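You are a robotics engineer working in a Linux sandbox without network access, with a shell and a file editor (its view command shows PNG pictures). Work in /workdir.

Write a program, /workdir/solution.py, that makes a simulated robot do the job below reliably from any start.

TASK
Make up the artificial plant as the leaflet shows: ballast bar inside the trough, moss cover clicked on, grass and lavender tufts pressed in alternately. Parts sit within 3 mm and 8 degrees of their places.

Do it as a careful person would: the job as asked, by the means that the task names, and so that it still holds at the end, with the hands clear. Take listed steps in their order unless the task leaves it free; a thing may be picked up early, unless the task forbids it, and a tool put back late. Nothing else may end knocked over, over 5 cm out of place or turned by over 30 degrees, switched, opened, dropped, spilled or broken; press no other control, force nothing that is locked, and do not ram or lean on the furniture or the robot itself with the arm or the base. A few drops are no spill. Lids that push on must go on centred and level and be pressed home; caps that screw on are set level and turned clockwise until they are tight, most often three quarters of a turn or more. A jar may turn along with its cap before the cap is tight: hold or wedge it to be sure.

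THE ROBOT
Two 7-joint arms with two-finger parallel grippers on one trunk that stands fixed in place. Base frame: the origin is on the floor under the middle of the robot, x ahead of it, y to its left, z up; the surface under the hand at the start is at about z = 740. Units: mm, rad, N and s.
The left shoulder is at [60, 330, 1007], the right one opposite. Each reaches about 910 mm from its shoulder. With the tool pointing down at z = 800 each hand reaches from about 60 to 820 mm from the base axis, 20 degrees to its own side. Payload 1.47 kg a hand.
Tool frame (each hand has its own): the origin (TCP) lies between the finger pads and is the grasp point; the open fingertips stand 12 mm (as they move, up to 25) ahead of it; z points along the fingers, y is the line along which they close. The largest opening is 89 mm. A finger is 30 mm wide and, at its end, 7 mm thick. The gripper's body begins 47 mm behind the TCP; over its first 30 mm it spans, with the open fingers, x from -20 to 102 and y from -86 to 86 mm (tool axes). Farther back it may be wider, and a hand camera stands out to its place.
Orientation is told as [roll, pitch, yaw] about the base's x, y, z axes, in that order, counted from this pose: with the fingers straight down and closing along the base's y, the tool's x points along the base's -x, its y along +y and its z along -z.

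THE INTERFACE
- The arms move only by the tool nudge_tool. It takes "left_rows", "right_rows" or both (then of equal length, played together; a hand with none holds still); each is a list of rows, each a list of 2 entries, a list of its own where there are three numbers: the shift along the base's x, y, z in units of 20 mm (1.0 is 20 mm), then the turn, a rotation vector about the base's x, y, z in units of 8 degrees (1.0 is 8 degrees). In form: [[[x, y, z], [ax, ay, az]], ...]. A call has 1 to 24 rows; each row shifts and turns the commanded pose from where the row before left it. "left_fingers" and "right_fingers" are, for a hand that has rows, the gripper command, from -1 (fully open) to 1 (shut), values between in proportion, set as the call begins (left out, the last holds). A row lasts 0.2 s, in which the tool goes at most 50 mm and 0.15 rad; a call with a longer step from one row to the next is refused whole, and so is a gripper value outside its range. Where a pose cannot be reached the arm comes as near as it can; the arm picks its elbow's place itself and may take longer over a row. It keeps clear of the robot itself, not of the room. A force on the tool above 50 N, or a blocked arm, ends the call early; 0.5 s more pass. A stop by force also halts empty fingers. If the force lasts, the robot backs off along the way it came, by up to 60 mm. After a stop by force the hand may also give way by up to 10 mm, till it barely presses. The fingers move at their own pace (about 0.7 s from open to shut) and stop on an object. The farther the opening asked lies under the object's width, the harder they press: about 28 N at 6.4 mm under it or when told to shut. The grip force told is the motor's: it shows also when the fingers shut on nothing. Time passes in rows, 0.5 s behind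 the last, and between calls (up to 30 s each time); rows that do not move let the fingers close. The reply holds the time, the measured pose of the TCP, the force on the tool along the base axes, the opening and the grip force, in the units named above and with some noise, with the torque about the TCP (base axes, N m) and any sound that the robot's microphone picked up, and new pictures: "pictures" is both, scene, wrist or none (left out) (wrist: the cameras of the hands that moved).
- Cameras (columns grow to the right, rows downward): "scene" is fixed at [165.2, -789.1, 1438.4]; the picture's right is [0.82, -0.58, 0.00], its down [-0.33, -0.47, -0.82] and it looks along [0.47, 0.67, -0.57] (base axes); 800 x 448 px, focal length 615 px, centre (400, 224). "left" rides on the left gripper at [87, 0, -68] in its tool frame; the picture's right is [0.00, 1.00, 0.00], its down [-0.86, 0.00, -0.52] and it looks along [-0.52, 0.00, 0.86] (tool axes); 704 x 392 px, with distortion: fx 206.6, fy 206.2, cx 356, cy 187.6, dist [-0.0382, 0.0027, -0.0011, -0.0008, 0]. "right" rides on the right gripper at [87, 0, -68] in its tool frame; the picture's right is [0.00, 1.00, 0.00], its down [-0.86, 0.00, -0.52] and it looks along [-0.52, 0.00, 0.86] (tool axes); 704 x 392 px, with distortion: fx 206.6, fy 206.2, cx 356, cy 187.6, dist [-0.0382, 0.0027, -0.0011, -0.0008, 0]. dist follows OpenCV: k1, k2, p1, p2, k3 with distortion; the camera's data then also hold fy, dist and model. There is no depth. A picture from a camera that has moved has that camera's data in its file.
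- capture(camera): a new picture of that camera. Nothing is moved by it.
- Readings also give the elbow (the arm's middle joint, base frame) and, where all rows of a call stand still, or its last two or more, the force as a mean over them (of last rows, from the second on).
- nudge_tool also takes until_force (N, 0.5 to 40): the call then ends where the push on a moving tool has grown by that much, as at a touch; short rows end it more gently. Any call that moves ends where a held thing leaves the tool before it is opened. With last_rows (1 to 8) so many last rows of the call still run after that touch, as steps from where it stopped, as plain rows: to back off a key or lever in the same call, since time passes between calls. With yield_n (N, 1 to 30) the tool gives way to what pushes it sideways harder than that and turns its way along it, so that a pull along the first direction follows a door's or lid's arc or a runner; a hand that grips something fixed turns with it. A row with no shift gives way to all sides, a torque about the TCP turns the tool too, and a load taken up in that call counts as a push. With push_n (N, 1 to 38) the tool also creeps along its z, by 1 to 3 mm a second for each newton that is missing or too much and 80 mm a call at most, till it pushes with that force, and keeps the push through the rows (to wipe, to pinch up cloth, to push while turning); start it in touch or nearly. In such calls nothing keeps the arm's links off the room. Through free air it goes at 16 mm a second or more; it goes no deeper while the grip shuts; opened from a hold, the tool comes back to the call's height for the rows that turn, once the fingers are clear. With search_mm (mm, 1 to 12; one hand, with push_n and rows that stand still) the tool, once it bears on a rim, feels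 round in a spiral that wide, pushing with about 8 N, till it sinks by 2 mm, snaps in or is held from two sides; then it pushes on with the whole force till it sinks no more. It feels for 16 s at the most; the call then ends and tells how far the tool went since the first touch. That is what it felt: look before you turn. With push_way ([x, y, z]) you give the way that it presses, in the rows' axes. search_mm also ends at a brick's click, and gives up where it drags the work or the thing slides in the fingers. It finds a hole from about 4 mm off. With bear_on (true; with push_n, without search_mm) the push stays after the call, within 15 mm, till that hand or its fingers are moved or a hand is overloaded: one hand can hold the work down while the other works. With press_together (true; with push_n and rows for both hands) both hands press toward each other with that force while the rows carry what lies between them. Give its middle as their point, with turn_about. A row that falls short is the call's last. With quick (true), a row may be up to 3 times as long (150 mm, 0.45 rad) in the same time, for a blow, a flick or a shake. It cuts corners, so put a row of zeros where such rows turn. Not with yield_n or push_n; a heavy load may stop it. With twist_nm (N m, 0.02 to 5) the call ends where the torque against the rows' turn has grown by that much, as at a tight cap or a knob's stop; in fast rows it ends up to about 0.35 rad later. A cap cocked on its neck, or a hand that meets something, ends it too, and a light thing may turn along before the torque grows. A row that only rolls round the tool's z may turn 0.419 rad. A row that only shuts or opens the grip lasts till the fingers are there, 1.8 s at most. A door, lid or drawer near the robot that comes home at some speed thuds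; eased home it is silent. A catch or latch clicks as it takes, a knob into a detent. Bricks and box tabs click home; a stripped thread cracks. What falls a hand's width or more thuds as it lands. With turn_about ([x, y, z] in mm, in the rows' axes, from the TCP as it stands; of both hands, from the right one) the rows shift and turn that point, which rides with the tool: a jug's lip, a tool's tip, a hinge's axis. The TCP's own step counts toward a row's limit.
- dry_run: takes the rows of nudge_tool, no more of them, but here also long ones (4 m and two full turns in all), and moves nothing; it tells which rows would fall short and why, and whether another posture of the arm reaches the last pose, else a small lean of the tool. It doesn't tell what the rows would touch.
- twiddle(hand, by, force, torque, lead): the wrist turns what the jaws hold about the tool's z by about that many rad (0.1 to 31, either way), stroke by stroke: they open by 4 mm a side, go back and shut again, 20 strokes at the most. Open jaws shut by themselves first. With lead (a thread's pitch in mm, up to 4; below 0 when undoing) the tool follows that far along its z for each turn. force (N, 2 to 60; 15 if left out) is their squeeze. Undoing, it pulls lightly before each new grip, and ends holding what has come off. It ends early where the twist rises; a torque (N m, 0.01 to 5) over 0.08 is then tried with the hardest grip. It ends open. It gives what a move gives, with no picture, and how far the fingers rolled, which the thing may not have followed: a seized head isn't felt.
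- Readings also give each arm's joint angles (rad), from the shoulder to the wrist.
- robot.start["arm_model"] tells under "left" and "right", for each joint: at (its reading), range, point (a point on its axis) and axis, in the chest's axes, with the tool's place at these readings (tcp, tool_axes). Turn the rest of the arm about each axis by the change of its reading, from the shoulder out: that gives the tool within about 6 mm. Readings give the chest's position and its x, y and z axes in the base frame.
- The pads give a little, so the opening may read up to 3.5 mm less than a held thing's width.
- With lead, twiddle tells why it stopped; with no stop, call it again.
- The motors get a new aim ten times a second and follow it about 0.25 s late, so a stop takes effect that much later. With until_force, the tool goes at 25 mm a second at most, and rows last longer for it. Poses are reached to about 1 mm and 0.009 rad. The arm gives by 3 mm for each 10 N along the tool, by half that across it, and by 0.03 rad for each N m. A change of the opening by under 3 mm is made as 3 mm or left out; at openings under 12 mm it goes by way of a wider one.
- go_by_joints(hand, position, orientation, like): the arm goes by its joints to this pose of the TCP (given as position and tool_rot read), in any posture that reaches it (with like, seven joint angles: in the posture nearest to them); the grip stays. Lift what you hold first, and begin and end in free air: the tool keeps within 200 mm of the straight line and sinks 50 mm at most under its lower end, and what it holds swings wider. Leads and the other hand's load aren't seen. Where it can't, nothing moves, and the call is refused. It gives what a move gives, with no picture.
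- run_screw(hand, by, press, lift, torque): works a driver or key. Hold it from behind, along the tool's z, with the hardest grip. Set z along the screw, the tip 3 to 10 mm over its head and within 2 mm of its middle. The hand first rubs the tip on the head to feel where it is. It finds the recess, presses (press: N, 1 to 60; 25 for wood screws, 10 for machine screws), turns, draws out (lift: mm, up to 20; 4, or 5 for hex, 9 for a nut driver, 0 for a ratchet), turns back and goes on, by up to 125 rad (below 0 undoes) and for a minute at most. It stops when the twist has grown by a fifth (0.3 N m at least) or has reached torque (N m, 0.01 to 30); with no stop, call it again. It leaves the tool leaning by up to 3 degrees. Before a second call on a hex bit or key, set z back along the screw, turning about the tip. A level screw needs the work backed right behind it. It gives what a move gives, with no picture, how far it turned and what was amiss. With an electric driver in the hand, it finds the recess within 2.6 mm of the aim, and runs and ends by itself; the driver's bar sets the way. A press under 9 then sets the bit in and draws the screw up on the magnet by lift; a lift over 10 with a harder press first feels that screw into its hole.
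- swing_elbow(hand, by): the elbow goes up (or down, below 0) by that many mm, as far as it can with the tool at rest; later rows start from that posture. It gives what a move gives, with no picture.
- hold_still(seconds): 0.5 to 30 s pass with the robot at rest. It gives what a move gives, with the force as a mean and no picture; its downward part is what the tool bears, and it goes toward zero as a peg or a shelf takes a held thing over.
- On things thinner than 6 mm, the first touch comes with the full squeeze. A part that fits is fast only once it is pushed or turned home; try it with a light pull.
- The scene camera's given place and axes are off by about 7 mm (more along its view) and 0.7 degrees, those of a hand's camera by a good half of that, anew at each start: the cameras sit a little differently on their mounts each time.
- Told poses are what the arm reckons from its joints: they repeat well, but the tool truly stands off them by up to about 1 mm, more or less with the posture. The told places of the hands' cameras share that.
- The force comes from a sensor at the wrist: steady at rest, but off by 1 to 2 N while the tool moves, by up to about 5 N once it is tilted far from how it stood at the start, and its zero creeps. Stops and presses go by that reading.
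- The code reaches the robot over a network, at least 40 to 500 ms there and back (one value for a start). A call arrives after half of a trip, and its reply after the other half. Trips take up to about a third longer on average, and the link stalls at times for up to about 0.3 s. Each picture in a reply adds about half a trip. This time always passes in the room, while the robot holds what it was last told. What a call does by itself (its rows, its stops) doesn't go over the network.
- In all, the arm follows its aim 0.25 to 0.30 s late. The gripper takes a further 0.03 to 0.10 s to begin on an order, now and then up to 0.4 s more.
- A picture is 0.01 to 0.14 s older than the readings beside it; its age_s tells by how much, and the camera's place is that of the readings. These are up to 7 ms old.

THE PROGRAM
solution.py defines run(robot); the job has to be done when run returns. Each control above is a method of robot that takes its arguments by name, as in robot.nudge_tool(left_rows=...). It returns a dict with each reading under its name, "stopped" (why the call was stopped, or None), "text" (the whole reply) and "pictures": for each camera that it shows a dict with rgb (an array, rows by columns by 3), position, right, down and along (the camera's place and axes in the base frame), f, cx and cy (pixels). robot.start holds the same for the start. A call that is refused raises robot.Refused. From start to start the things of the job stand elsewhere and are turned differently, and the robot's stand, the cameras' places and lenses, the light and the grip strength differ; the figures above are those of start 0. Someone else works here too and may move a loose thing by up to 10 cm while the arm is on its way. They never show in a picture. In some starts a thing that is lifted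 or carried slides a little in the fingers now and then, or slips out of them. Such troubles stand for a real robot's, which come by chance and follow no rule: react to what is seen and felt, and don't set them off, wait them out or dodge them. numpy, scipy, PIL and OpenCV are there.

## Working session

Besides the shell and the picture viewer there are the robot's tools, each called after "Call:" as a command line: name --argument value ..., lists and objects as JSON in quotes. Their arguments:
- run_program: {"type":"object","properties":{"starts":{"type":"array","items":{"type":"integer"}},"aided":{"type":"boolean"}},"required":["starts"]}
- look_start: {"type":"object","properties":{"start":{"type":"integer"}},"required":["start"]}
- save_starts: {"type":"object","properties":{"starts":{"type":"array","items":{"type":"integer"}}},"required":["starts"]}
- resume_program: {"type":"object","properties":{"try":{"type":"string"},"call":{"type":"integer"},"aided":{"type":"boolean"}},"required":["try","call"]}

Start 0 reads:
time: 0.0
left_position: [444.4, 129.2, 1037.1]
left_tool_rot: [0.002, 0.002, 0.0]
left_ft_force: [0.0, 0.0, 0.0]
left_wrist_torque: [0.0, 0.0, 0.0]
left_finger_gap: 88.8
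left_gripper_force: 0.0
left_joint angles: [0.993, -0.171, -0.471, 2.004, -0.08, 1.293, -2.592]
left_elbow: [78.0, 346.0, 1303.9]
right_position: [403.9, -225.3, 1047.2]
right_tool_rot: [0.0, 0.0, 0.0]
right_ft_force: [0.0, 0.0, 0.0]
right_wrist_torque: [0.0, 0.0, 0.0]
right_finger_gap: 88.8
right_gripper_force: 0.0
right_joint angles: [1.351, -0.648, -0.791, 2.185, -0.447, 1.457, -2.416]
right_elbow: [64.0, -481.8, 1263.1]
chest position: [0.1, 0.0, 1007.0]
chest axes: [[1.0, 0.0004, 0.0], [-0.0004, 1.0, 0.0], [0.0, 0.0, 1.0]]
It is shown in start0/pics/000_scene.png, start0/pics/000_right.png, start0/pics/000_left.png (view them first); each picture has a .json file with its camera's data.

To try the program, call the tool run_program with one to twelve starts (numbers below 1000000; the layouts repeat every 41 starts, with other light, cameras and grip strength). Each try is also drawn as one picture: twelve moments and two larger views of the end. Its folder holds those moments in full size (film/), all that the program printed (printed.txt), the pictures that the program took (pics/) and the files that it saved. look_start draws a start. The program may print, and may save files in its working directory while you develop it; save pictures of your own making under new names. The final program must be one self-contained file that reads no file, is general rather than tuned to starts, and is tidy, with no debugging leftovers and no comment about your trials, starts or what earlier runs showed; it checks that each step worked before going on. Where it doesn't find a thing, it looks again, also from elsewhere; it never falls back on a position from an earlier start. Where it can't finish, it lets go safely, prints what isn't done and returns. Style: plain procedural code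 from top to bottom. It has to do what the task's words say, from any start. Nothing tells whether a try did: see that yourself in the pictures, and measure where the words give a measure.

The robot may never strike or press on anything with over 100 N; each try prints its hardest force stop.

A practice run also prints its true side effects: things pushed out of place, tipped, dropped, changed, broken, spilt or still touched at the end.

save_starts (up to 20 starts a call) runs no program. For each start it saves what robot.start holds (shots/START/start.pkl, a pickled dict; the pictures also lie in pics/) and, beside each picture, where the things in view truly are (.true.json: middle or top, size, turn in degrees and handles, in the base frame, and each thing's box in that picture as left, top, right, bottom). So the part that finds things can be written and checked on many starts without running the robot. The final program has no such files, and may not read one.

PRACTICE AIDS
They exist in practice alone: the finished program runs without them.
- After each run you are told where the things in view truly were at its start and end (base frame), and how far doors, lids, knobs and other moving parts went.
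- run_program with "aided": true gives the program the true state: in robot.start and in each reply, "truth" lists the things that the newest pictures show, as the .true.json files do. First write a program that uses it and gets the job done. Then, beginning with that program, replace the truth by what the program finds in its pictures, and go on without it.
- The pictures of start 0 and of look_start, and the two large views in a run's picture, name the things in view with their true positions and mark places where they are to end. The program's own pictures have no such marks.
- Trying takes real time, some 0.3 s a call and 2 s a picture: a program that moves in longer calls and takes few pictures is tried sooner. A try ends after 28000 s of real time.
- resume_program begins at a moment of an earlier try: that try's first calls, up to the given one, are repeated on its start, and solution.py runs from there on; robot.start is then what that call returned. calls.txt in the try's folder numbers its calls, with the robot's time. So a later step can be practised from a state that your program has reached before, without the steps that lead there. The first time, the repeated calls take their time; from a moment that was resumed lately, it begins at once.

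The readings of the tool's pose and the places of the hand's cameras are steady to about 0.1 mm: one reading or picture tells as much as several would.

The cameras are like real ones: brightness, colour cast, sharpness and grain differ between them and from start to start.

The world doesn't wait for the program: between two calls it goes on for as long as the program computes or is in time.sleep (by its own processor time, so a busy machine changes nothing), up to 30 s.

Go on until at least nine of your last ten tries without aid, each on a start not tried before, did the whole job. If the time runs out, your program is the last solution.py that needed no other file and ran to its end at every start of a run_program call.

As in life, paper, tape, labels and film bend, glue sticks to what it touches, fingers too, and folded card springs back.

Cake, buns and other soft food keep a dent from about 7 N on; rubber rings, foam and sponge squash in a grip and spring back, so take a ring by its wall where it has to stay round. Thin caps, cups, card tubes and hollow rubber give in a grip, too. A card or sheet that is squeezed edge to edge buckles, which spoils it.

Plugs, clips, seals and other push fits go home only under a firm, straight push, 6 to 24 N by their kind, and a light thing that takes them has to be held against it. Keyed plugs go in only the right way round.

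```bash
cd /workdir; ls -laR . | head -50; cat start0/pics/*.json; nproc; free -g; python3 -V; pip list 2>/dev/null
```

```text
.:
total 16
drwxr-xr-x  4 agent agent 4096 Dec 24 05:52 .
drwxr-xr-x 22 root  root  4096 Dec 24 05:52 ..
drwxr-xr-x  2 agent agent 4096 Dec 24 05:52 pics
drwxr-xr-x  3 agent agent 4096 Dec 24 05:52 start0

./pics:
total 8
drwxr-xr-x 2 agent agent 4096 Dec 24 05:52 .
drwxr-xr-x 4 agent agent 4096 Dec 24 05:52 ..

./start0:
total 12
drwxr-xr-x 3 agent agent 4096 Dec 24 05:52 .
drwxr-xr-x 4 agent agent 4096 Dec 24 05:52 ..
drwxr-xr-x 2 agent agent 4096 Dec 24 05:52 pics

./start0/pics:
total 1120
drwxr-xr-x 2 agent agent   4096 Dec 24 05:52 .
drwxr-xr-x 3 agent agent   4096 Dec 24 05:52 ..
-rw-r--r-- 1 agent agent    275 Jan  1  1970 000_left.json
-rw-r--r-- 1 agent agent 389304 Jan  1  1970 000_left.png
-rw-r--r-- 1 agent agent    274 Jan  1  1970 000_right.json
-rw-r--r-- 1 agent agent 321480 Jan  1  1970 000_right.png
-rw-r--r-- 1 agent agent    196 Jan  1  1970 000_scene.json
-rw-r--r-- 1 agent agent 409387 Jan  1  1970 000_scene.png
{"position": [357.3, 128.4, 1105.2], "right": [0.0005, 1.0, -0.0002], "down": [0.8571, -0.0004, 0.5151], "along": [0.5151, -0.0006, -0.8571], "f": 206.6, "cx": 356.0, "cy": 187.6, "fy": 206.2, "dist": [-0.0382, 0.0027, -0.0011, -0.0008, 0], "model": "radial", "age_s": 0.101}{"position": [318.8, -225.3, 1114.6], "right": [-0.0006, 1.0, -0.0013], "down": [0.856, 0.0012, 0.5171], "along": [0.5171, -0.0008, -0.856], "f": 206.6, "cx": 356.0, "cy": 187.6, "fy": 206.2, "dist": [-0.0382, 0.0027, -0.0011, -0.0008, 0], "model": "radial", "age_s": 0.091}{"position": [165.2, -789.1, 1438.4], "right": [0.8166, -0.5772, 0.0], "down": [-0.3302, -0.4671, -0.8202], "along": [0.4734, 0.6698, -0.572], "f": 615.4, "cx": 400.0, "cy":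 224.0, "age_s": 0.116}2
               total        used        free      shared  buff/cache   available
Mem:               3           0           3           0           0           3
Swap:              0           0           0
Python 3.13.15
```

View /workdir/start0/pics/000_scene.png

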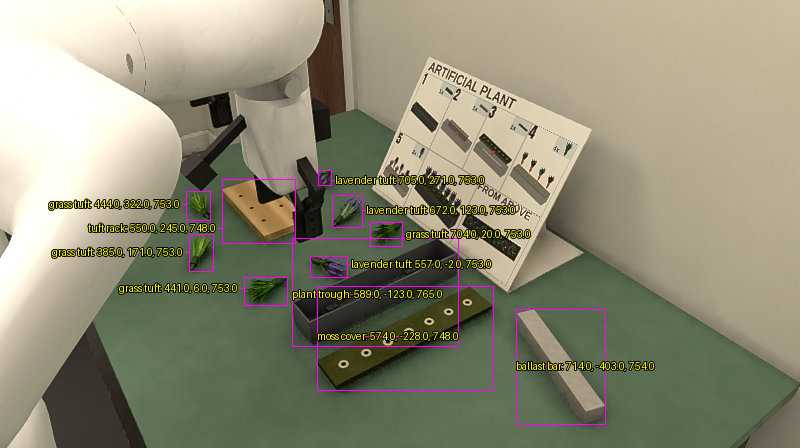

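View /workdir/start0/pics/000_right.png

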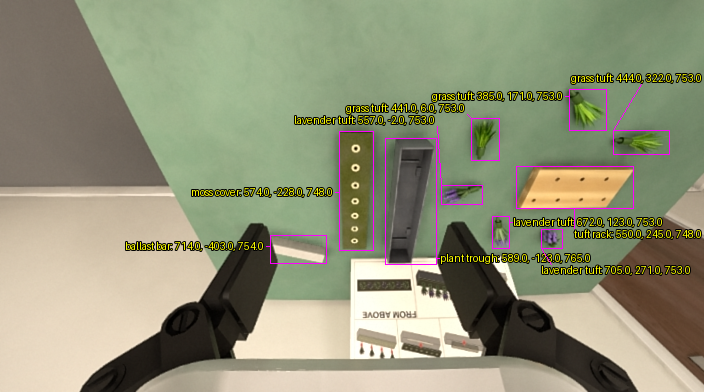

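View /workdir/start0/pics/000_left.png

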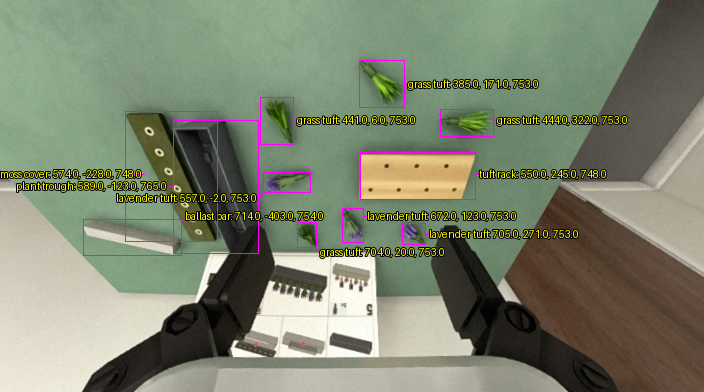

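Call:
save_starts --starts '[0,1,2,3,4,5,6,7,8,9,10,11,12,13,14,15,16,17,18,19]'

```text
shots/0: start.pkl, pics/000_scene.true.json, pics/000_right.true.json, pics/000_left.true.json
shots/1: start.pkl, pics/000_scene.true.json, pics/000_right.true.json, pics/000_left.true.json
shots/2: start.pkl, pics/000_scene.true.json, pics/000_right.true.json, pics/000_left.true.json
shots/3: start.pkl, pics/000_scene.true.json, pics/000_right.true.json, pics/000_left.true.json
shots/4: start.pkl, pics/000_scene.true.json, pics/000_right.true.json, pics/000_left.true.json
shots/5: start.pkl, pics/000_scene.true.json, pics/000_right.true.json, pics/000_left.true.json
shots/6: start.pkl, pics/000_scene.true.json, pics/000_right.true.json, pics/000_left.true.json
shots/7: start.pkl, pics/000_scene.true.json, pics/000_right.true.json, pics/000_left.true.json
shots/8: start.pkl, pics/000_scene.true.json, pics/000_right.true.json, pics/000_left.true.json
shots/9: start.pkl, pics/000_scene.true.json, pics/000_right.true.json, pics/000_left.true.json
shots/10: start.pkl, pics/000_scene.true.json, pics/000_right.true.json, pics/000_left.true.json
shots/11: start.pkl, pics/000_scene.true.json, pics/000_right.true.json, pics/000_left.true.json
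shots/12: start.pkl, pics/000_scene.true.json, pics/000_right.true.json, pics/000_left.true.json
shots/13: start.pkl, pics/000_scene.true.json, pics/000_right.true.json, pics/000_left.true.json
shots/14: start.pkl, pics/000_scene.true.json, pics/000_right.true.json, pics/000_left.true.json
shots/15: start.pkl, pics/000_scene.true.json, pics/000_right.true.json, pics/000_left.true.json
shots/16: start.pkl, pics/000_scene.true.json, pics/000_right.true.json, pics/000_left.true.json
shots/17: start.pkl, pics/000_scene.true.json, pics/000_right.true.json, pics/000_left.true.json
shots/18: start.pkl, pics/000_scene.true.json, pics/000_right.true.json, pics/000_left.true.json
shots/19: start.pkl, pics/000_scene.true.json, pics/000_right.true.json, pics/000_left.true.json
```

Call:
look_start --start 1

```text
time: 0.0
left_position: [425.4, 184.1, 1053.5]
left_tool_rot: [0.0, -0.002, 0.002]
left_ft_force: [0.0, 0.0, 0.0]
left_wrist_torque: [0.0, 0.0, 0.0]
left_finger_gap: 88.7
left_gripper_force: 0.0
left_joint angles: [0.681, -0.304, -0.258, 2.091, -0.079, 1.344, -2.688]
left_elbow: [38.1, 364.9, 1301.9]
right_position: [597.1, -287.6, 1004.9]
right_tool_rot: [-0.002, -0.002, 0.002]
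right_ft_force: [0.0, 0.0, 0.0]
right_wrist_torque: [0.0, 0.0, 0.0]
right_finger_gap: 88.7
right_gripper_force: 0.1
right_joint angles: [-0.991, 0.682, 1.461, 1.628, -0.684, 1.457, -2.611]
right_elbow: [206.9, -460.1, 1231.0]
chest position: [-0.3, -0.1, 1006.9]
chest axes: [[1.0, 0.0004, 0.0], [-0.0004, 1.0, 0.0], [0.0, 0.0, 1.0]]
pictures: runs/002_start1/pics/000_scene.png, runs/002_start1/pics/000_right.png, runs/002_start1/pics/000_left.png
```

```bash
cd /workdir; ls shots/0 shots/0/pics; cat shots/0/pics/000_scene.true.json; echo; cat shots/0/pics/000_left.true.json; python3 -c "
import pickle
d=pickle.load(open('shots/0/start.pkl','rb'))
for k,v in d.items():
    if k=='pictures':
        for c,p in v.items(): print(c,{a:(b.shape if hasattr(b,'shape') and a=='rgb' else b) for a,b in p.items()})
    else: print(k,repr(v))
"; python3 -c "
import numpy,scipy,cv2,PIL;print(numpy.__version__,scipy.__version__,cv2.__version__,PIL.__version__)"; python3 -c "import matplotlib"; python3 -c "import torch"; python3 -c "import sklearn"; which gcc g++ cc
```

```text
shots/0:
pics
start.pkl

shots/0/pics:
000_left.json
000_left.png
000_left.true.json
000_right.json
000_right.png
000_right.true.json
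000_scene.json
000_scene.png
000_scene.true.json
{"time_s": 0.0, "things": [{"name": "plant trough", "centre": [589.0, -123.0, 765.0], "size": [292.0, 58.0, 50.0], "yaw": 0.0, "tilt": 0, "foot_top_z": [740.0, 790.0], "box": [292, 238, 458, 346]}, {"name": "ballast bar", "centre": [714.0, -403.0, 754.0], "size": [200.0, 30.0, 28.0], "yaw": -108.0, "tilt": 0, "foot_top_z": [740.0, 768.0], "box": [516, 309, 605, 424]}, {"name": "moss cover", "centre": [574.0, -228.0, 748.0], "size": [292.0, 58.0, 17.0], "yaw": -1.0, "tilt": 0, "foot_top_z": [740.0, 757.0], "box": [317, 286, 493, 390]}, {"name": "grass tuft", "centre": [444.0, 322.0, 753.0], "size": [33.0, 33.0, 90.0], "yaw": -173.0, "tilt": 79, "foot_top_z": [722.0, 784.0], "box": [186, 191, 210, 220]}, {"name": "lavender tuft", "centre": [557.0, -2.0, 753.0], "size": [33.0, 33.0, 90.0], "yaw": 3.0, "tilt": 79, "foot_top_z": [722.0, 784.0], "box": [310, 256, 347, 277]}, {"name": "grass tuft", "centre": [441.0, 6.0, 753.0], "size": [33.0, 33.0, 90.0], "yaw": -74.0, "tilt": 79, "foot_top_z": [724.0, 782.0], "box": [244, 277, 287, 305]}, {"name": "lavender tuft", "centre": [672.0, 123.0, 753.0], "size": [33.0, 33.0, 90.0], "yaw": 113.0, "tilt": 79, "foot_top_z": [728.0, 778.0], "box": [332, 195, 362, 227]}, {"name": "grass tuft", "centre": [704.0, 20.0, 753.0], "size": [33.0, 33.0, 90.0], "yaw": -71.0, "tilt": 79, "foot_top_z": [727.0, 779.0], "box": [370, 222, 402, 246]}, {"name": "lavender tuft", "centre": [705.0, 271.0, 753.0], "size": [33.0, 33.0, 90.0], "yaw": -50.0, "tilt": 79, "foot_top_z": [726.0, 780.0], "box": [318, 170, 331, 185]}, {"name": "grass tuft", "centre": [385.0, 171.0, 753.0], "size": [33.0, 33.0, 90.0], "yaw": 137.0, "tilt": 80, "foot_top_z": [725.0, 781.0], "box": [189, 234, 213, 271]}, {"name": "tuft rack",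 "centre": [550.0, 245.0, 748.0], "size": [210.0, 96.0, 17.0], "yaw": -90.0, "tilt": 0, "foot_top_z": [740.0, 757.0], "box": [222, 179, 295, 243]}]}
{"time_s": 0.0, "things": [{"name": "plant trough", "centre": [589.0, -123.0, 765.0], "size": [292.0, 58.0, 50.0], "yaw": 0.0, "tilt": 0, "foot_top_z": [740.0, 790.0], "box": [173, 120, 258, 253]}, {"name": "ballast bar", "centre": [714.0, -403.0, 754.0], "size": [200.0, 30.0, 28.0], "yaw": -108.0, "tilt": 0, "foot_top_z": [740.0, 768.0], "box": [83, 219, 181, 255]}, {"name": "moss cover", "centre": [574.0, -228.0, 748.0], "size": [292.0, 58.0, 17.0], "yaw": -1.0, "tilt": 0, "foot_top_z": [740.0, 757.0], "box": [125, 111, 217, 241]}, {"name": "grass tuft", "centre": [444.0, 322.0, 753.0], "size": [33.0, 33.0, 90.0], "yaw": -173.0, "tilt": 79, "foot_top_z": [722.0, 784.0], "box": [440, 109, 493, 136]}, {"name": "lavender tuft", "centre": [557.0, -2.0, 753.0], "size": [33.0, 33.0, 90.0], "yaw": 3.0, "tilt": 79, "foot_top_z": [722.0, 784.0], "box": [263, 172, 310, 192]}, {"name": "grass tuft", "centre": [441.0, 6.0, 753.0], "size": [33.0, 33.0, 90.0], "yaw": -74.0, "tilt": 79, "foot_top_z": [724.0, 782.0], "box": [260, 97, 293, 144]}, {"name": "lavender tuft", "centre": [672.0, 123.0, 753.0], "size": [33.0, 33.0, 90.0], "yaw": 113.0, "tilt": 79, "foot_top_z": [728.0, 778.0], "box": [342, 208, 363, 242]}, {"name": "grass tuft", "centre": [704.0, 20.0, 753.0], "size": [33.0, 33.0, 90.0], "yaw": -71.0, "tilt": 79, "foot_top_z": [727.0, 779.0], "box": [297, 222, 316, 247]}, {"name": "lavender tuft", "centre": [705.0, 271.0, 753.0], "size": [33.0, 33.0, 90.0], "yaw": -50.0, "tilt": 79, "foot_top_z": [726.0, 780.0], "box": [402, 223, 425, 244]}, {"name": "grass tuft", "centre": [385.0, 171.0, 753.0], "size": [33.0, 33.0, 90.0], "yaw":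 137.0, "tilt": 80, "foot_top_z": [725.0, 781.0], "box": [359, 60, 404, 107]}, {"name": "tuft rack", "centre": [550.0, 245.0, 748.0], "size": [210.0, 96.0, 17.0], "yaw": -90.0, "tilt": 0, "foot_top_z": [740.0, 757.0], "box": [360, 152, 475, 199]}]}stopped None
text 'time: 0.0\nleft_position: [444.4, 129.2, 1037.1]\nleft_tool_rot: [0.002, 0.002, 0.0]\nleft_ft_force: [0.0, 0.0, 0.0]\nleft_wrist_torque: [0.0, 0.0, 0.0]\nleft_finger_gap: 88.8\nleft_gripper_force: 0.0\nleft_joint angles: [0.993, -0.171, -0.471, 2.004, -0.08, 1.293, -2.592]\nleft_elbow: [78.0, 346.0, 1303.9]\nright_position: [403.9, -225.3, 1047.2]\nright_tool_rot: [0.0, 0.0, 0.0]\nright_ft_force: [0.0, 0.0, 0.0]\nright_wrist_torque: [0.0, 0.0, 0.0]\nright_finger_gap: 88.8\nright_gripper_force: 0.0\nright_joint angles: [1.351, -0.648, -0.791, 2.185, -0.447, 1.457, -2.416]\nright_elbow: [64.0, -481.8, 1263.1]\nchest position: [0.1, 0.0, 1007.0]\nchest axes: [[1.0, 0.0004, 0.0], [-0.0004, 1.0, 0.0], [0.0, 0.0, 1.0]]'
time 0.0
left_position [444.4, 129.2, 1037.1]
left_tool_rot [0.002, 0.002, 0.0]
left_ft_force [0.0, 0.0, 0.0]
left_wrist_torque [0.0, 0.0, 0.0]
left_finger_gap 88.8
left_gripper_force 0.0
left_joint angles [0.993, -0.171, -0.471, 2.004, -0.08, 1.293, -2.592]
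left_elbow [78.0, 346.0, 1303.9]
right_position [403.9, -225.3, 1047.2]
right_tool_rot [0.0, 0.0, 0.0]
right_ft_force [0.0, 0.0, 0.0]
right_wrist_torque [0.0, 0.0, 0.0]
right_finger_gap 88.8
right_gripper_force 0.0
right_joint angles [1.351, -0.648, -0.791, 2.185, -0.447, 1.457, -2.416]
right_elbow [64.0, -481.8, 1263.1]
chest position [0.1, 0.0, 1007.0]
chest axes [[1.0, 0.0004, 0.0], [-0.0004, 1.0, 0.0], [0.0, 0.0, 1.0]]
scene {'position': array([ 165.2, -789.1, 1438.4]), 'right': array([ 0.8166, -0.5772,  0.    ]), 'down': array([-0.3302, -0.4671, -0.8202]), 'along': array([ 0.4734,  0.6698, -0.572 ]), 'f': 615.4, 'cx': 400.0, 'cy': 224.0, 'age_s': 0.116, 'rgb': (448, 800, 3)}
right {'position': array([ 318.8, -225.3, 1114.6]), 'right': array([-6.0e-04,  1.0e+00, -1.3e-03]), 'down': array([0.856 , 0.0012, 0.5171]), 'along': array([ 5.171e-01, -8.000e-04, -8.560e-01]), 'f': 206.6, 'cx': 356.0, 'cy': 187.6, 'fy': 206.2, 'dist': array([-0.0382,  0.0027, -0.0011, -0.0008,  0.    ]), 'model': 'radial', 'age_s': 0.091, 'rgb': (392, 704, 3)}
left {'position': array([ 357.3,  128.4, 1105.2]), 'right': array([ 5.e-04,  1.e+00, -2.e-04]), 'down': array([ 8.571e-01, -4.000e-04,  5.151e-01]), 'along': array([ 5.151e-01, -6.000e-04, -8.571e-01]), 'f': 206.6, 'cx': 356.0, 'cy': 187.6, 'fy': 206.2, 'dist': array([-0.0382,  0.0027, -0.0011, -0.0008,  0.    ]), 'model': 'radial', 'age_s': 0.101, 'rgb': (392, 704, 3)}
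arm_model {'left': {'at': [0.99257, -0.17139, -0.47089, 2.00294, -0.08116, 1.29416, -2.59199], 'range': [[-3.05433, 3.05433], [-2.02458, 2.05949], [-3.05433, 3.05433], [-0.05236, 3.15905], [-3.05433, 3.05433], [-1.65806, 3.10669], [-3.05433, 3.05433]], 'point': [[60.0, 330.0, 0.0], [60.0, 330.0, 0.0], [32.7, 371.9, 288.7], [77.8, 346.3, 296.7], [380.0, 168.4, 276.9], [380.0, 168.4, 276.9], [444.6, 128.8, 179.8]], 'axis': [[0.0, 0.0, -1.0], [0.8375, 0.5465, 0.0], [0.0932, -0.1428, -0.9853], [0.5021, 0.8614, -0.0774], [-0.8198, 0.5025, 0.2747], [0.5227, 0.8525, 0.0005], [0.0011, -0.0013, 1.0]], 'slides': [False, False, False, False, False, False, False], 'tcp': [444.5, 129.0, 30.0], 'tool_axes': [[-1.0, 0.0005, 0.0011], [0.0005, 1.0, 0.0013], [-0.0011, 0.0013, -1.0]]}, 'right': {'at': [1.35019, -0.64769, -0.79046, 2.18428, -0.44663, 1.4577, -2.41641], 'range': [[-3.05433, 3.05433], [-2.02458, 2.05949], [-3.05433, 3.05433], [-0.05236, 3.15905], [-3.05433, 3.05433], [-1.65806, 3.10669], [-3.05433, 3.05433]], 'point': [[60.0, -330.0, 0.0], [60.0, -330.0, 0.0], [21.3, -502.5, 233.7], [64.2, -481.9, 255.9], [346.8, -275.9, 287.0], [346.8, -275.9, 287.0], [403.8, -225.5, 190.1]], 'axis': [[0.0, 0.0, 1.0], [-0.9758, 0.2188, 0.0], [-0.132, -0.5887, 0.7975], [-0.5624, 0.707, 0.4288], [0.7434, 0.6594, -0.1121], [-0.6636, 0.7481, -0.0005], [0.0009, 0.0002, -1.0]], 'slides': [False, False, False, False, False, False, False], 'tcp': [403.9, -225.5, 40.3], 'tool_axes': [[-1.0, -0.0003, -0.0009], [-0.0003, 1.0, 0.0002], [0.0009, 0.0002, -1.0]]}}
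2.3.5 1.16.1 4.12.0 12.3.0Traceback (most recent call last):
  File "<string>", line 1, in <module>
    import matplotlib
ModuleNotFoundError: No module named 'matplotlib'
Traceback (most recent call last):
  File "<string>", line 1, in <module>
    import torch
ModuleNotFoundError: No module named 'torch'
Traceback (most recent call last):
  File "<string>", line 1, in <module>
    import sklearn
ModuleNotFoundError: No module named 'sklearn'
which: no gcc in (/usr/local/sbin:/usr/local/bin:/usr/sbin:/usr/bin:/sbin:/bin)
which: no g++ in (/usr/local/sbin:/usr/local/bin:/usr/sbin:/usr/bin:/sbin:/bin)
which: no cc in (/usr/local/sbin:/usr/local/bin:/usr/sbin:/usr/bin:/sbin:/bin)
```

View /workdir/runs/002_start1/pics/000_scene.png

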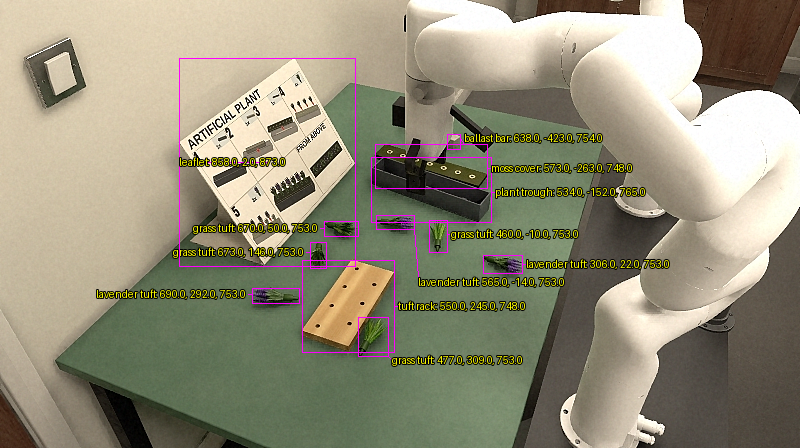

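```bash
cd /workdir; mkdir -p dev; cat > dev/mont.py <<'E'
import pickle,sys,numpy as np,cv2
def mont(ims,cols,path,scale=1):
    h=max(i.shape[0] for i in ims);w=max(i.shape[1] for i in ims)
    rows=(len(ims)+cols-1)//cols
    M=np.zeros((rows*h,cols*w,3),np.uint8)
    for k,i in enumerate(ims):
        M[k//cols*h:k//cols*h+i.shape[0],k%cols*w:k%cols*w+i.shape[1]]=i
    if scale!=1: M=cv2.resize(M,None,fx=scale,fy=scale,interpolation=cv2.INTER_AREA if scale<1 else cv2.INTER_CUBIC)
    cv2.imwrite(path,M[:,:,::-1])
if __name__=='__main__':
    ims=[pickle.load(open(f'shots/{s}/start.pkl','rb'))['pictures']['scene']['rgb'] for s in range(20)]
    mont(ims,4,'dev/m_scene.png',0.6)
    ims=[pickle.load(open(f'shots/{s}/start.pkl','rb'))['pictures']['left']['rgb'] for s in range(20)]
    mont(ims,4,'dev/m_left.png',0.7)
E
python3 dev/mont.py
python3 - <<'E'
import json,pickle
for s in range(20):
    T={}
    for c in ['scene','left','right']:
        for t in json.load(open(f'/workdir/shots/{s}/pics/000_{c}.true.json'))['things']:
            T[(t['name'],tuple(t['centre']))]=t
    d=pickle.load(open(f'/workdir/shots/{s}/start.pkl','rb'))
    print(s,d['pictures']['scene']['position'],d['chest position'])
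    print('   ',' | '.join(f"{t['name'].split()[0]} {[int(x) for x in t['centre']]} y{t['yaw']:.0f}"+(f" t{t['tilt']}" if t['tilt'] else '')+(f" {t['size']}" if s<3 and 'tuft' not in t['name'][-4:] else '') for t in T.values()))
E
```

```text
0 [ 165.2 -789.1 1438.4] [0.1, 0.0, 1007.0]
    plant [589, -123, 765] y0 [292.0, 58.0, 50.0] | ballast [714, -403, 754] y-108 [200.0, 30.0, 28.0] | moss [574, -228, 748] y-1 [292.0, 58.0, 17.0] | grass [444, 322, 753] y-173 t79 | lavender [557, -2, 753] y3 t79 | grass [441, 6, 753] y-74 t79 | lavender [672, 123, 753] y113 t79 | grass [704, 20, 753] y-71 t79 | lavender [705, 271, 753] y-50 t79 | grass [385, 171, 753] y137 t80 | tuft [550, 245, 748] y-90 [210.0, 96.0, 17.0]
1 [ 149.1  974.9 1618.8] [-0.3, -0.1, 1006.9]
    plant [534, -152, 765] y-8 [292.0, 58.0, 50.0] | ballast [638, -423, 754] y162 [200.0, 30.0, 28.0] | moss [573, -263, 748] y174 [292.0, 58.0, 17.0] | grass [477, 309, 753] y-13 t79 | lavender [565, -14, 753] y-89 t80 | grass [670, 50, 753] y-88 t79 | lavender [690, 292, 753] y117 t79 | grass [460, -10, 753] y19 t79 | lavender [306, 22, 753] y-105 t80 | grass [673, 146, 753] y-151 t79 | tuft [550, 245, 748] y-90 [210.0, 96.0, 17.0] | leaflet [858, 2, 873] y-91 [420.0, 193.0, 265.0]
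2 [ 109.5 -800.9 1537.1] [0.0, 0.2, 1006.9]
    plant [605, -49, 765] y172 [292.0, 58.0, 50.0] | ballast [676, -420, 754] y147 [200.0, 30.0, 28.0] | moss [533, -193, 748] y162 [292.0, 58.0, 17.0] | grass [683, 116, 753] y9 t80 | lavender [341, 88, 753] y-165 t80 | grass [581, 314, 760] y-149 t100 | lavender [424, 272, 753] y-72 t79 | grass [508, 376, 753] y77 t80 | lavender [710, 222, 753] y-172 t80 | grass [668, 43, 753] y53 t80 | tuft [550, 195, 748] y-90 [210.0, 96.0, 17.0]
3 [ 353.1 -793.9 1453.2] [-0.2, -0.0, 1006.9]
    plant [619, 26, 765] y-91 | ballast [717, -388, 754] y3 | moss [427, -192, 748] y-49 | grass [833, 227, 753] y-27 t79 | lavender [461, 11, 753] y-80 t79 | grass [497, 155, 753] y-91 t80 | lavender [726, 475, 753] y85 t79 | grass [742, 176, 753] y-35 t79 | lavender [731, 364, 753] y-9 t79 | grass [528, 442, 753] y-42 t79 | tuft [600, 295, 748] y-90
4 [ 194.1 1016.7 1627.3] [0.0, 0.1, 1007.0]
    plant [616, -120, 765] y5 | ballast [555, -430, 754] y152 | moss [573, -264, 748] y11 | grass [458, 4, 753] y145 t80 | lavender [709, 58, 753] y-128 t80 | grass [453, 294, 753] y-145 t79 | lavender [410, 112, 753] y177 t79 | grass [547, 5, 753] y-3 t80 | lavender [654, -23, 753] y-76 t79 | grass [693, 377, 753] y-57 t79 | tuft [671, 237, 748] y-98 | leaflet [914, -81, 873] y-90
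5 [ 224.7 -778.  1530.8] [-0.1, -0.1, 1007.0]
    plant [591, -148, 765] y-91 | ballast [451, -555, 754] y-6 | moss [524, -414, 748] y-176 | grass [627, 205, 761] y67 t101 | lavender [406, -77, 753] y-120 t79 | grass [498, -16, 753] y172 t79 | lavender [680, -47, 753] y-30 t79 | grass [335, 26, 753] y91 t80 | lavender [743, 141, 753] y-59 t79 | grass [440, -146, 753] y92 t80 | tuft [565, 164, 748] y-91
6 [ 355.3  738.4 1524.2] [0.1, 0.1, 1007.0]
    plant [624, -184, 765] y-156 | ballast [711, -440, 754] y-20 | moss [671, -345, 748] y-180 | grass [537, 292, 753] y174 t79 | lavender [466, 102, 753] y48 t79 | grass [437, -43, 753] y-33 t79 | lavender [686, 376, 753] y73 t79 | grass [537, 226, 764] y-37 t61 | lavender [371, 174, 753] y-106 t79 | grass [734, 134, 753] y109 t79 | tuft [600, 195, 748] y-90
7 [ 183.3 -930.5 1957.4] [-0.0, 0.1, 1006.9]
    plant [499, -186, 765] y-10 | ballast [471, -532, 754] y-69 | moss [505, -333, 748] y18 | grass [648, 306, 753] y-112 t79 | lavender [487, -43, 753] y-130 t79 | grass [632, 63, 753] y-160 t79 | lavender [369, 236, 759] y-129 t99 | grass [601, -86, 753] y-127 t79 | lavender [727, 190, 753] y107 t79 | grass [512, 179, 753] y175 t80 | tuft [447, 166, 748] y-79
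8 [ 100.6  703.9 1453. ] [-0.2, 0.0, 1007.0]
    plant [553, -51, 765] y-89 | ballast [536, -361, 754] y-9 | moss [459, -274, 748] y-178 | grass [386, 50, 753] y-19 t80 | lavender [625, -74, 753] y37 t80 | grass [426, 149, 753] y97 t79 | lavender [681, 168, 753] y-177 t79 | grass [663, 440, 753] y-70 t80 | lavender [636, 283, 753] y-104 t80 | grass [355, 365, 753] y-67 t80 | tuft [550, 245, 748] y-90
9 [ 284.4  848.8 1438.3] [-0.1, -0.0, 1007.0]
    plant [524, -65, 765] y166 | ballast [559, -374, 754] y143 | moss [502, -231, 748] y9 | grass [395, 398, 753] y-34 t79 | lavender [641, 134, 753] y47 t79 | grass [376, 163, 753] y151 t79 | lavender [581, 473, 753] y-168 t80 | grass [387, 294, 753] y-110 t79 | lavender [464, 73, 753] y159 t79 | grass [519, 77, 753] y102 t79 | tuft [550, 295, 748] y-90 | leaflet [809, 109, 873] y-90
10 [ 186.3  709.2 1538.9] [-0.1, -0.1, 1006.9]
    plant [609, -183, 765] y-1 | ballast [774, -422, 754] y-2 | moss [518, -316, 748] y-178 | grass [527, -34, 753] y1 t79 | lavender [426, 226, 753] y60 t79 | grass [586, 380, 753] y73 t79 | lavender [750, 184, 753] y-18 t79 | grass [702, -98, 753] y129 t79 | lavender [587, -72, 753] y-3 t80 | grass [682, 21, 753] y-179 t79 | tuft [600, 195, 748] y-90
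11 [ 292.8 -904.5 1708.5] [0.0, -0.1, 1006.8]
    plant [477, 91, 765] y168 | ballast [564, -326, 754] y-172 | moss [529, -199, 748] y-178 | grass [702, 140, 753] y68 t79 | lavender [630, -37, 753] y-38 t79 | grass [727, 311, 760] y96 t101 | lavender [586, 261, 763] y-98 t106 | grass [470, -36, 753] y-107 t80 | lavender [476, 382, 753] y110 t79 | grass [392, 176, 753] y89 t79 | tuft [660, 321, 748] y-104
12 [ 192.8 -699.4 1473.1] [-0.1, 0.0, 1007.0]
    plant [601, -91, 765] y-19 | ballast [558, -372, 754] y-17 | moss [534, -276, 748] y-1 | grass [551, 110, 753] y115 t79 | lavender [596, 297, 760] y54 t101 | grass [705, 141, 753] y-162 t80 | lavender [419, 55, 753] y-139 t79 | grass [728, 372, 753] y-116 t80 | lavender [391, 216, 753] y-159 t79 | grass [447, 329, 758] y-95 t95 | tuft [536, 268, 748] y-83
13 [ 217.7 -714.6 1513.8] [-0.0, -0.1, 1007.1]
    plant [610, -80, 765] y-90 | ballast [680, -451, 754] y174 | moss [546, -345, 748] y180 | grass [421, 275, 753] y153 t79 | lavender [723, 17, 753] y74 t79 | grass [401, 10, 753] y-172 t79 | lavender [717, -109, 753] y17 t80 | grass [657, 164, 753] y52 t79 | lavender [536, 33, 753] y5 t80 | grass [410, 92, 761] y-79 t101 | tuft [475, 110, 748] y-92
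14 [ 223.   622.2 1820.4] [0.0, 0.1, 1006.9]
    plant [610, -124, 765] y-171 | ballast [560, -479, 754] y100 | moss [569, -290, 748] y9 | grass [626, 279, 790] y90 | lavender [434, 113, 753] y-115 t79 | grass [542, 322, 753] y-29 t80 | lavender [541, 3, 753] y-13 t79 | grass [723, 271, 753] y-100 t80 | lavender [676, 357, 753] y-66 t80 | grass [745, 62, 753] y-155 t80
15 [ -31.7  898.8 2229.7] [-0.0, -0.0, 1007.2]
    plant [560, -30, 765] y-90 | ballast [512, -363, 754] y-30 | moss [536, -233, 748] y-3 | grass [677, 405, 753] y-109 t79 | lavender [463, 63, 753] y117 t79 | grass [458, -84, 753] y87 t79 | lavender [677, -22, 753] y-166 t79 | grass [621, 297, 753] y-53 t80 | lavender [488, 273, 760] y-124 t100 | grass [705, 103, 753] y-71 t79 | tuft [550, 245, 748] y-90
16 [  39.2  795.4 1395.1] [0.0, -0.2, 1007.0]
    plant [511, 68, 765] y23 | ballast [673, -321, 754] y-74 | moss [464, -127, 748] y176 | grass [716, 140, 753] y10 t79 | lavender [660, 513, 753] y143 t80 | grass [713, 324, 753] y-81 t79 | lavender [697, -78, 753] y-33 t80 | grass [490, 404, 753] y180 t80 | lavender [600, 478, 753] y28 t80 | grass [788, 459, 753] y-66 t80 | tuft [600, 345, 748] y-90
17 [  108.3 -1162.7  1562.7] [0.1, 0.1, 1007.2]
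    plant [531, -96, 765] y-10 | ballast [645, -397, 754] y40 | moss [507, -210, 748] y-175 | grass [504, 303, 753] y111 t79 | lavender [759, 209, 753] y-83 t79 | grass [682, 10, 753] y-103 t79 | lavender [322, 77, 753] y115 t80 | grass [672, 86, 753] y73 t79 | lavender [342, 134, 753] y148 t80 | grass [669, 186, 753] y-169 t79 | tuft [550, 145, 748] y-90
18 [  -32.3 -1091.8  1603.8] [0.1, 0.1, 1006.9]
    plant [681, 178, 765] y-89 | ballast [715, -410, 754] y129 | moss [453, -35, 748] y16 | grass [351, 121, 753] y-84 t79 | lavender [576, 223, 790] y137 | grass [427, 91, 753] y173 t79 | lavender [696, -132, 753] y-14 t80 | grass [362, 216, 753] y32 t79 | lavender [520, 310, 762] y172 t106 | grass [480, 207, 753] y-5 t79 | tuft [550, 195, 748] y-90
19 [ 335.1  905.2 1440.1] [-0.2, 0.1, 1007.0]
    plant [578, 114, 765] y166 | ballast [693, -247, 754] y-7 | moss [607, -68, 748] y16 | grass [439, 286, 753] y-48 t79 | lavender [725, 260, 760] y94 t99 | grass [439, 454, 753] y106 t79 | lavender [814, 400, 753] y-94 t80 | grass [627, 540, 753] y11 t80 | lavender [590, 298, 761] y-86 t104 | grass [772, 177, 753] y146 t79 | tuft [650, 345, 748] y-90
```

View /workdir/dev/m_scene.png

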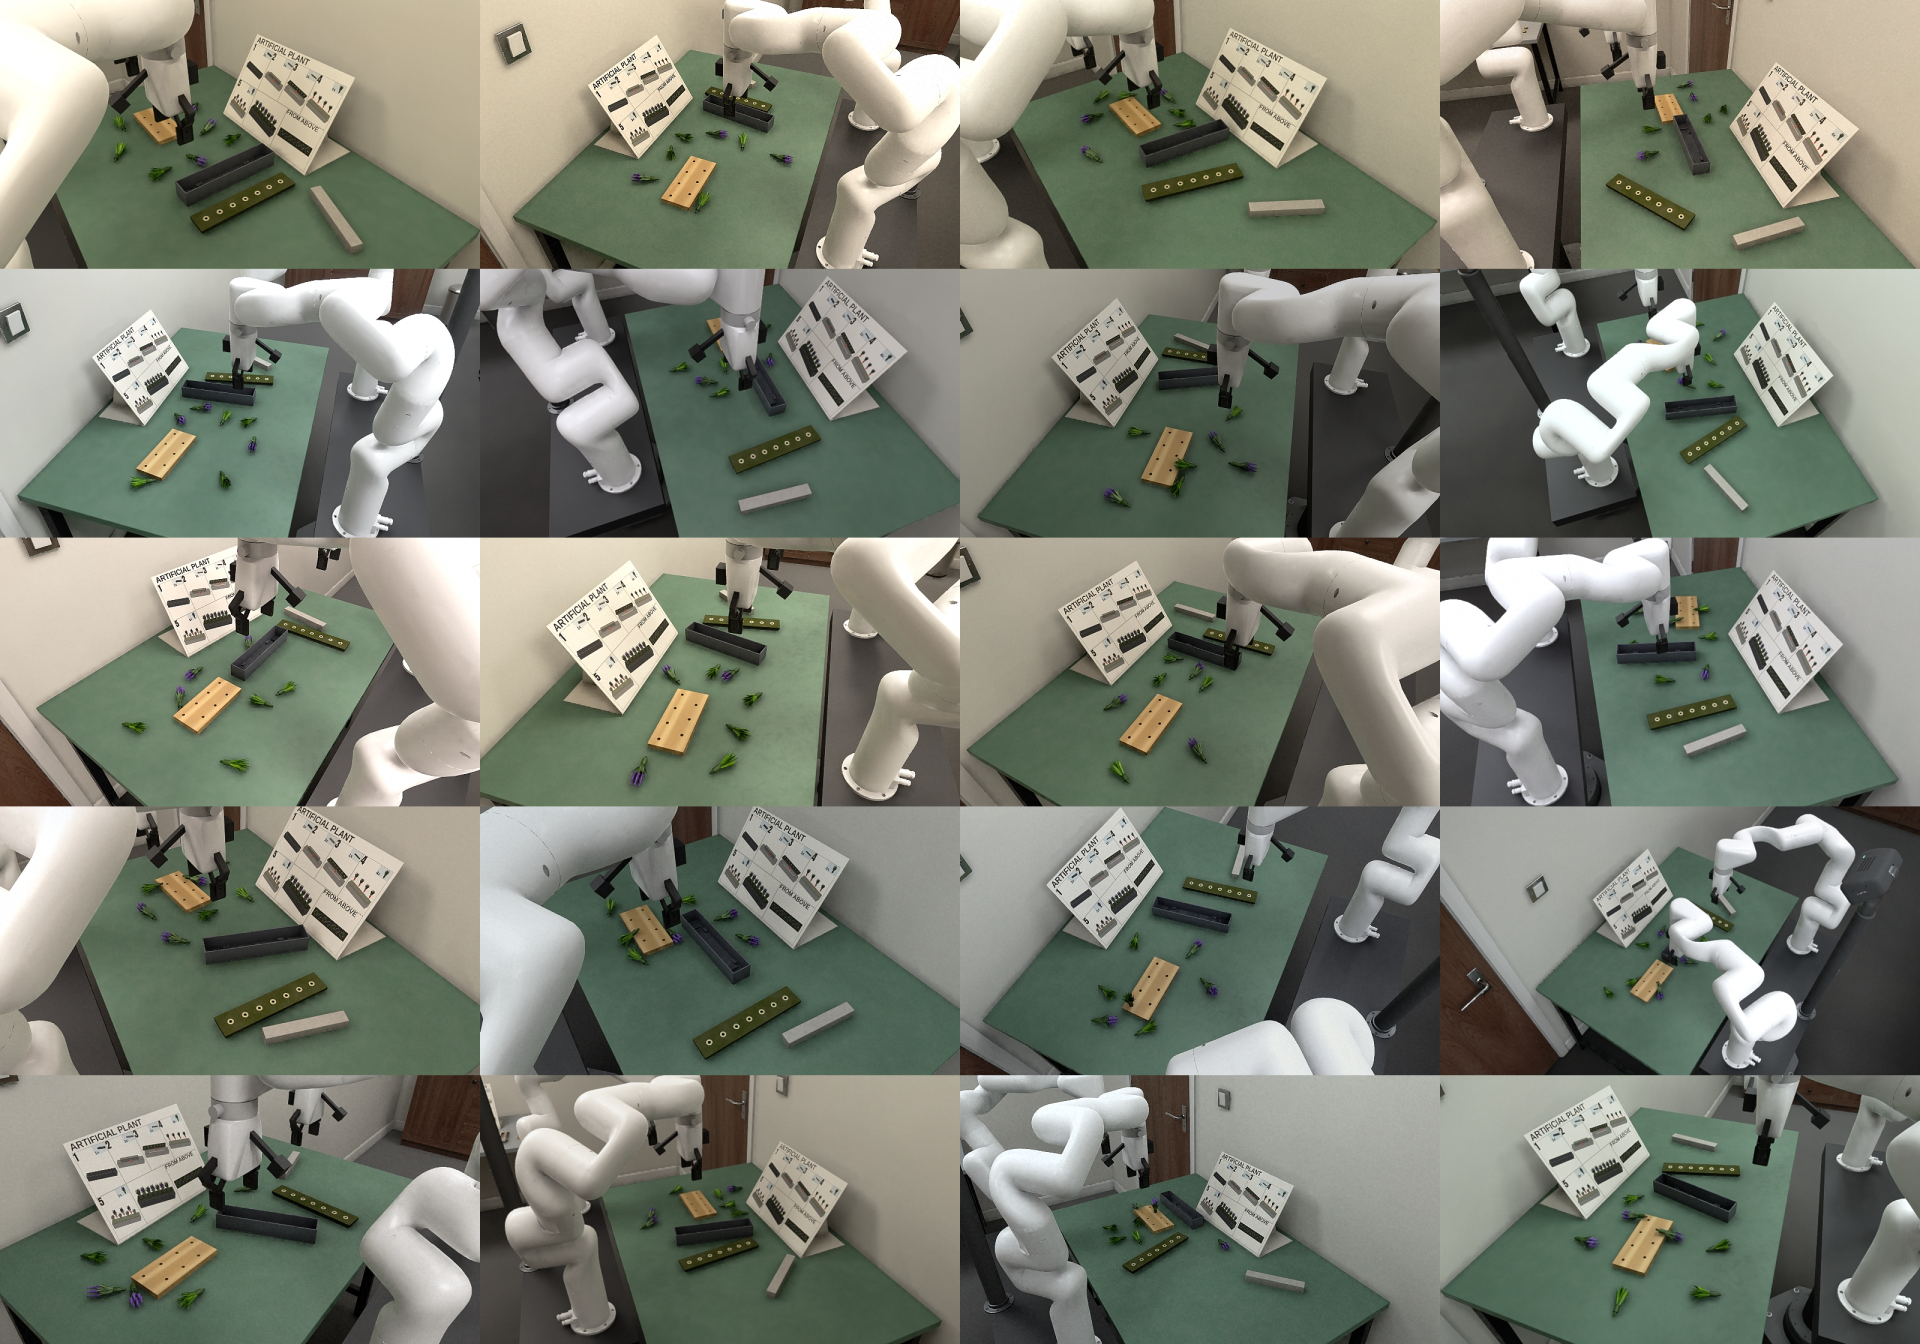

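Call:
save_starts --starts '[20,21,22,23,24,25,26,27,28,29,30,31,32,33,34,35,36,37,38,39]'

```text
shots/20: start.pkl, pics/000_scene.true.json, pics/000_right.true.json, pics/000_left.true.json
shots/21: start.pkl, pics/000_scene.true.json, pics/000_right.true.json, pics/000_left.true.json
shots/22: start.pkl, pics/000_scene.true.json, pics/000_right.true.json, pics/000_left.true.json
shots/23: start.pkl, pics/000_scene.true.json, pics/000_right.true.json, pics/000_left.true.json
shots/24: start.pkl, pics/000_scene.true.json, pics/000_right.true.json, pics/000_left.true.json
shots/25: start.pkl, pics/000_scene.true.json, pics/000_right.true.json, pics/000_left.true.json
shots/26: start.pkl, pics/000_scene.true.json, pics/000_right.true.json, pics/000_left.true.json
shots/27: start.pkl, pics/000_scene.true.json, pics/000_right.true.json, pics/000_left.true.json
shots/28: start.pkl, pics/000_scene.true.json, pics/000_right.true.json, pics/000_left.true.json
shots/29: start.pkl, pics/000_scene.true.json, pics/000_right.true.json, pics/000_left.true.json
shots/30: start.pkl, pics/000_scene.true.json, pics/000_right.true.json, pics/000_left.true.json
shots/31: start.pkl, pics/000_scene.true.json, pics/000_right.true.json, pics/000_left.true.json
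shots/32: start.pkl, pics/000_scene.true.json, pics/000_right.true.json, pics/000_left.true.json
shots/33: start.pkl, pics/000_scene.true.json, pics/000_right.true.json, pics/000_left.true.json
shots/34: start.pkl, pics/000_scene.true.json, pics/000_right.true.json, pics/000_left.true.json
shots/35: start.pkl, pics/000_scene.true.json, pics/000_right.true.json, pics/000_left.true.json
shots/36: start.pkl, pics/000_scene.true.json, pics/000_right.true.json, pics/000_left.true.json
shots/37: start.pkl, pics/000_scene.true.json, pics/000_right.true.json, pics/000_left.true.json
shots/38: start.pkl, pics/000_scene.true.json, pics/000_right.true.json, pics/000_left.true.json
shots/39: start.pkl, pics/000_scene.true.json, pics/000_right.true.json, pics/000_left.true.json
```

```bash
cd /workdir; cat > dev/base.py <<'E'
import numpy as np, cv2, pickle, json, time
from scipy.spatial.transform import Rotation as Rot
R0=np.diag([-1.,1.,-1.])
S={}
def rot(v): return Rot.from_rotvec(v).as_matrix()
def Rz(a): return rot([0,0,a])
def Ry(a): return rot([0,a,0])
def Rx(a): return rot([a,0,0])
D=np.radians
def pose(h):
    r=S['last']
    return np.array(r[h+'_position']), Rot.from_euler('xyz',r[h+'_tool_rot']).as_matrix()@R0
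def note(r):
    S['last']={**S.get('last',{}),**r}; return r
def move(robot,h,p,R=None,step=40,ang=0.13,hold=0,**kw):
    p0,Ra=pose(h)
    if R is None: R=Ra
    d=np.array(p,float)-p0; w=Rot.from_matrix(R@Ra.T).as_rotvec()
    n=int(max(1,np.ceil(np.linalg.norm(d)/step),np.ceil(np.linalg.norm(w)/ang)))
    rows=[[list(d/n/20),list(w/n/D(8))]]*n+[[[0,0,0],[0,0,0]]]*hold
    if 'fingers' in kw: kw[h+'_fingers']=kw.pop('fingers')
    while rows:
        k=dict(kw)
        if len(rows)>24: k.pop('pictures',None)
        r=note(robot.nudge_tool(**{h+'_rows':rows[:24]},**k)); rows=rows[24:]
        if r['stopped']: print('STOP',r['stopped']); break
    return r
def grip(robot,h,v,n=5,**kw):
    return note(robot.nudge_tool(**{h+'_rows':[[[0,0,0],[0,0,0]]]*n,h+'_fingers':v},**kw))
def brief(h,tag=''):
    r=S['last']; print(tag,'t',r['time'],r[h+'_position'],r[h+'_tool_rot'],'F',r[h+'_ft_force'],'T',r[h+'_wrist_torque'],'gap',r[h+'_finger_gap'],r[h+'_gripper_force'],r['stopped'],[l for l in r['text'].split('\n') if not l.startswith(('left_','right_','chest','time'))])
E
cat dev/base.py > solution.py; cat >> solution.py <<'E'
def run(robot):
    note(robot.start)
    print([m for m in dir(robot) if not m.startswith('_')])
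    # leaflet
    r=move(robot,'right',[690,-130,930],Ry(D(-30))@R0,hold=2,pictures='wrist'); print(r['text']); print(r.keys()); print(r.get('truth'))
    r=move(robot,'right',[690,-10,930],Ry(D(-30))@R0,hold=2,pictures='wrist'); brief('right')
    r=move(robot,'right',[620,-123,850],Ry(D(25))@R0,hold=2,pictures='wrist'); brief('right')
    r=move(robot,'right',[500,-123,830],Ry(D(10))@R0,hold=2,pictures='wrist'); brief('right')
    r=move(robot,'right',[500,-228,830],Ry(D(10))@R0,hold=2,pictures='wrist'); brief('right')
    r=move(robot,'right',[500,-228,785],Ry(D(0))@R0,hold=2,pictures='wrist'); brief('right')
    r=move(robot,'right',[450,-300,1000],R0,hold=2); brief('right')
    r=move(robot,'left',[480,322,900],R0,hold=2); brief('left')
    r=move(robot,'left',[490,322,790],R0,hold=2,pictures='wrist'); brief('left')
    r=move(robot,'left',[590,0,900],R0,hold=2); brief('left')
    r=move(robot,'left',[600,0,810],R0,hold=2,pictures='wrist'); brief('left')
    r=robot.dry_run(left_rows=[[[0,0,5],[0,0,0]],[[30,0,0],[0,0,0]]]); print(r)
    r=robot.capture(camera='scene'); print(r.keys(), r['text'])
E
```

```text
(no output)
```

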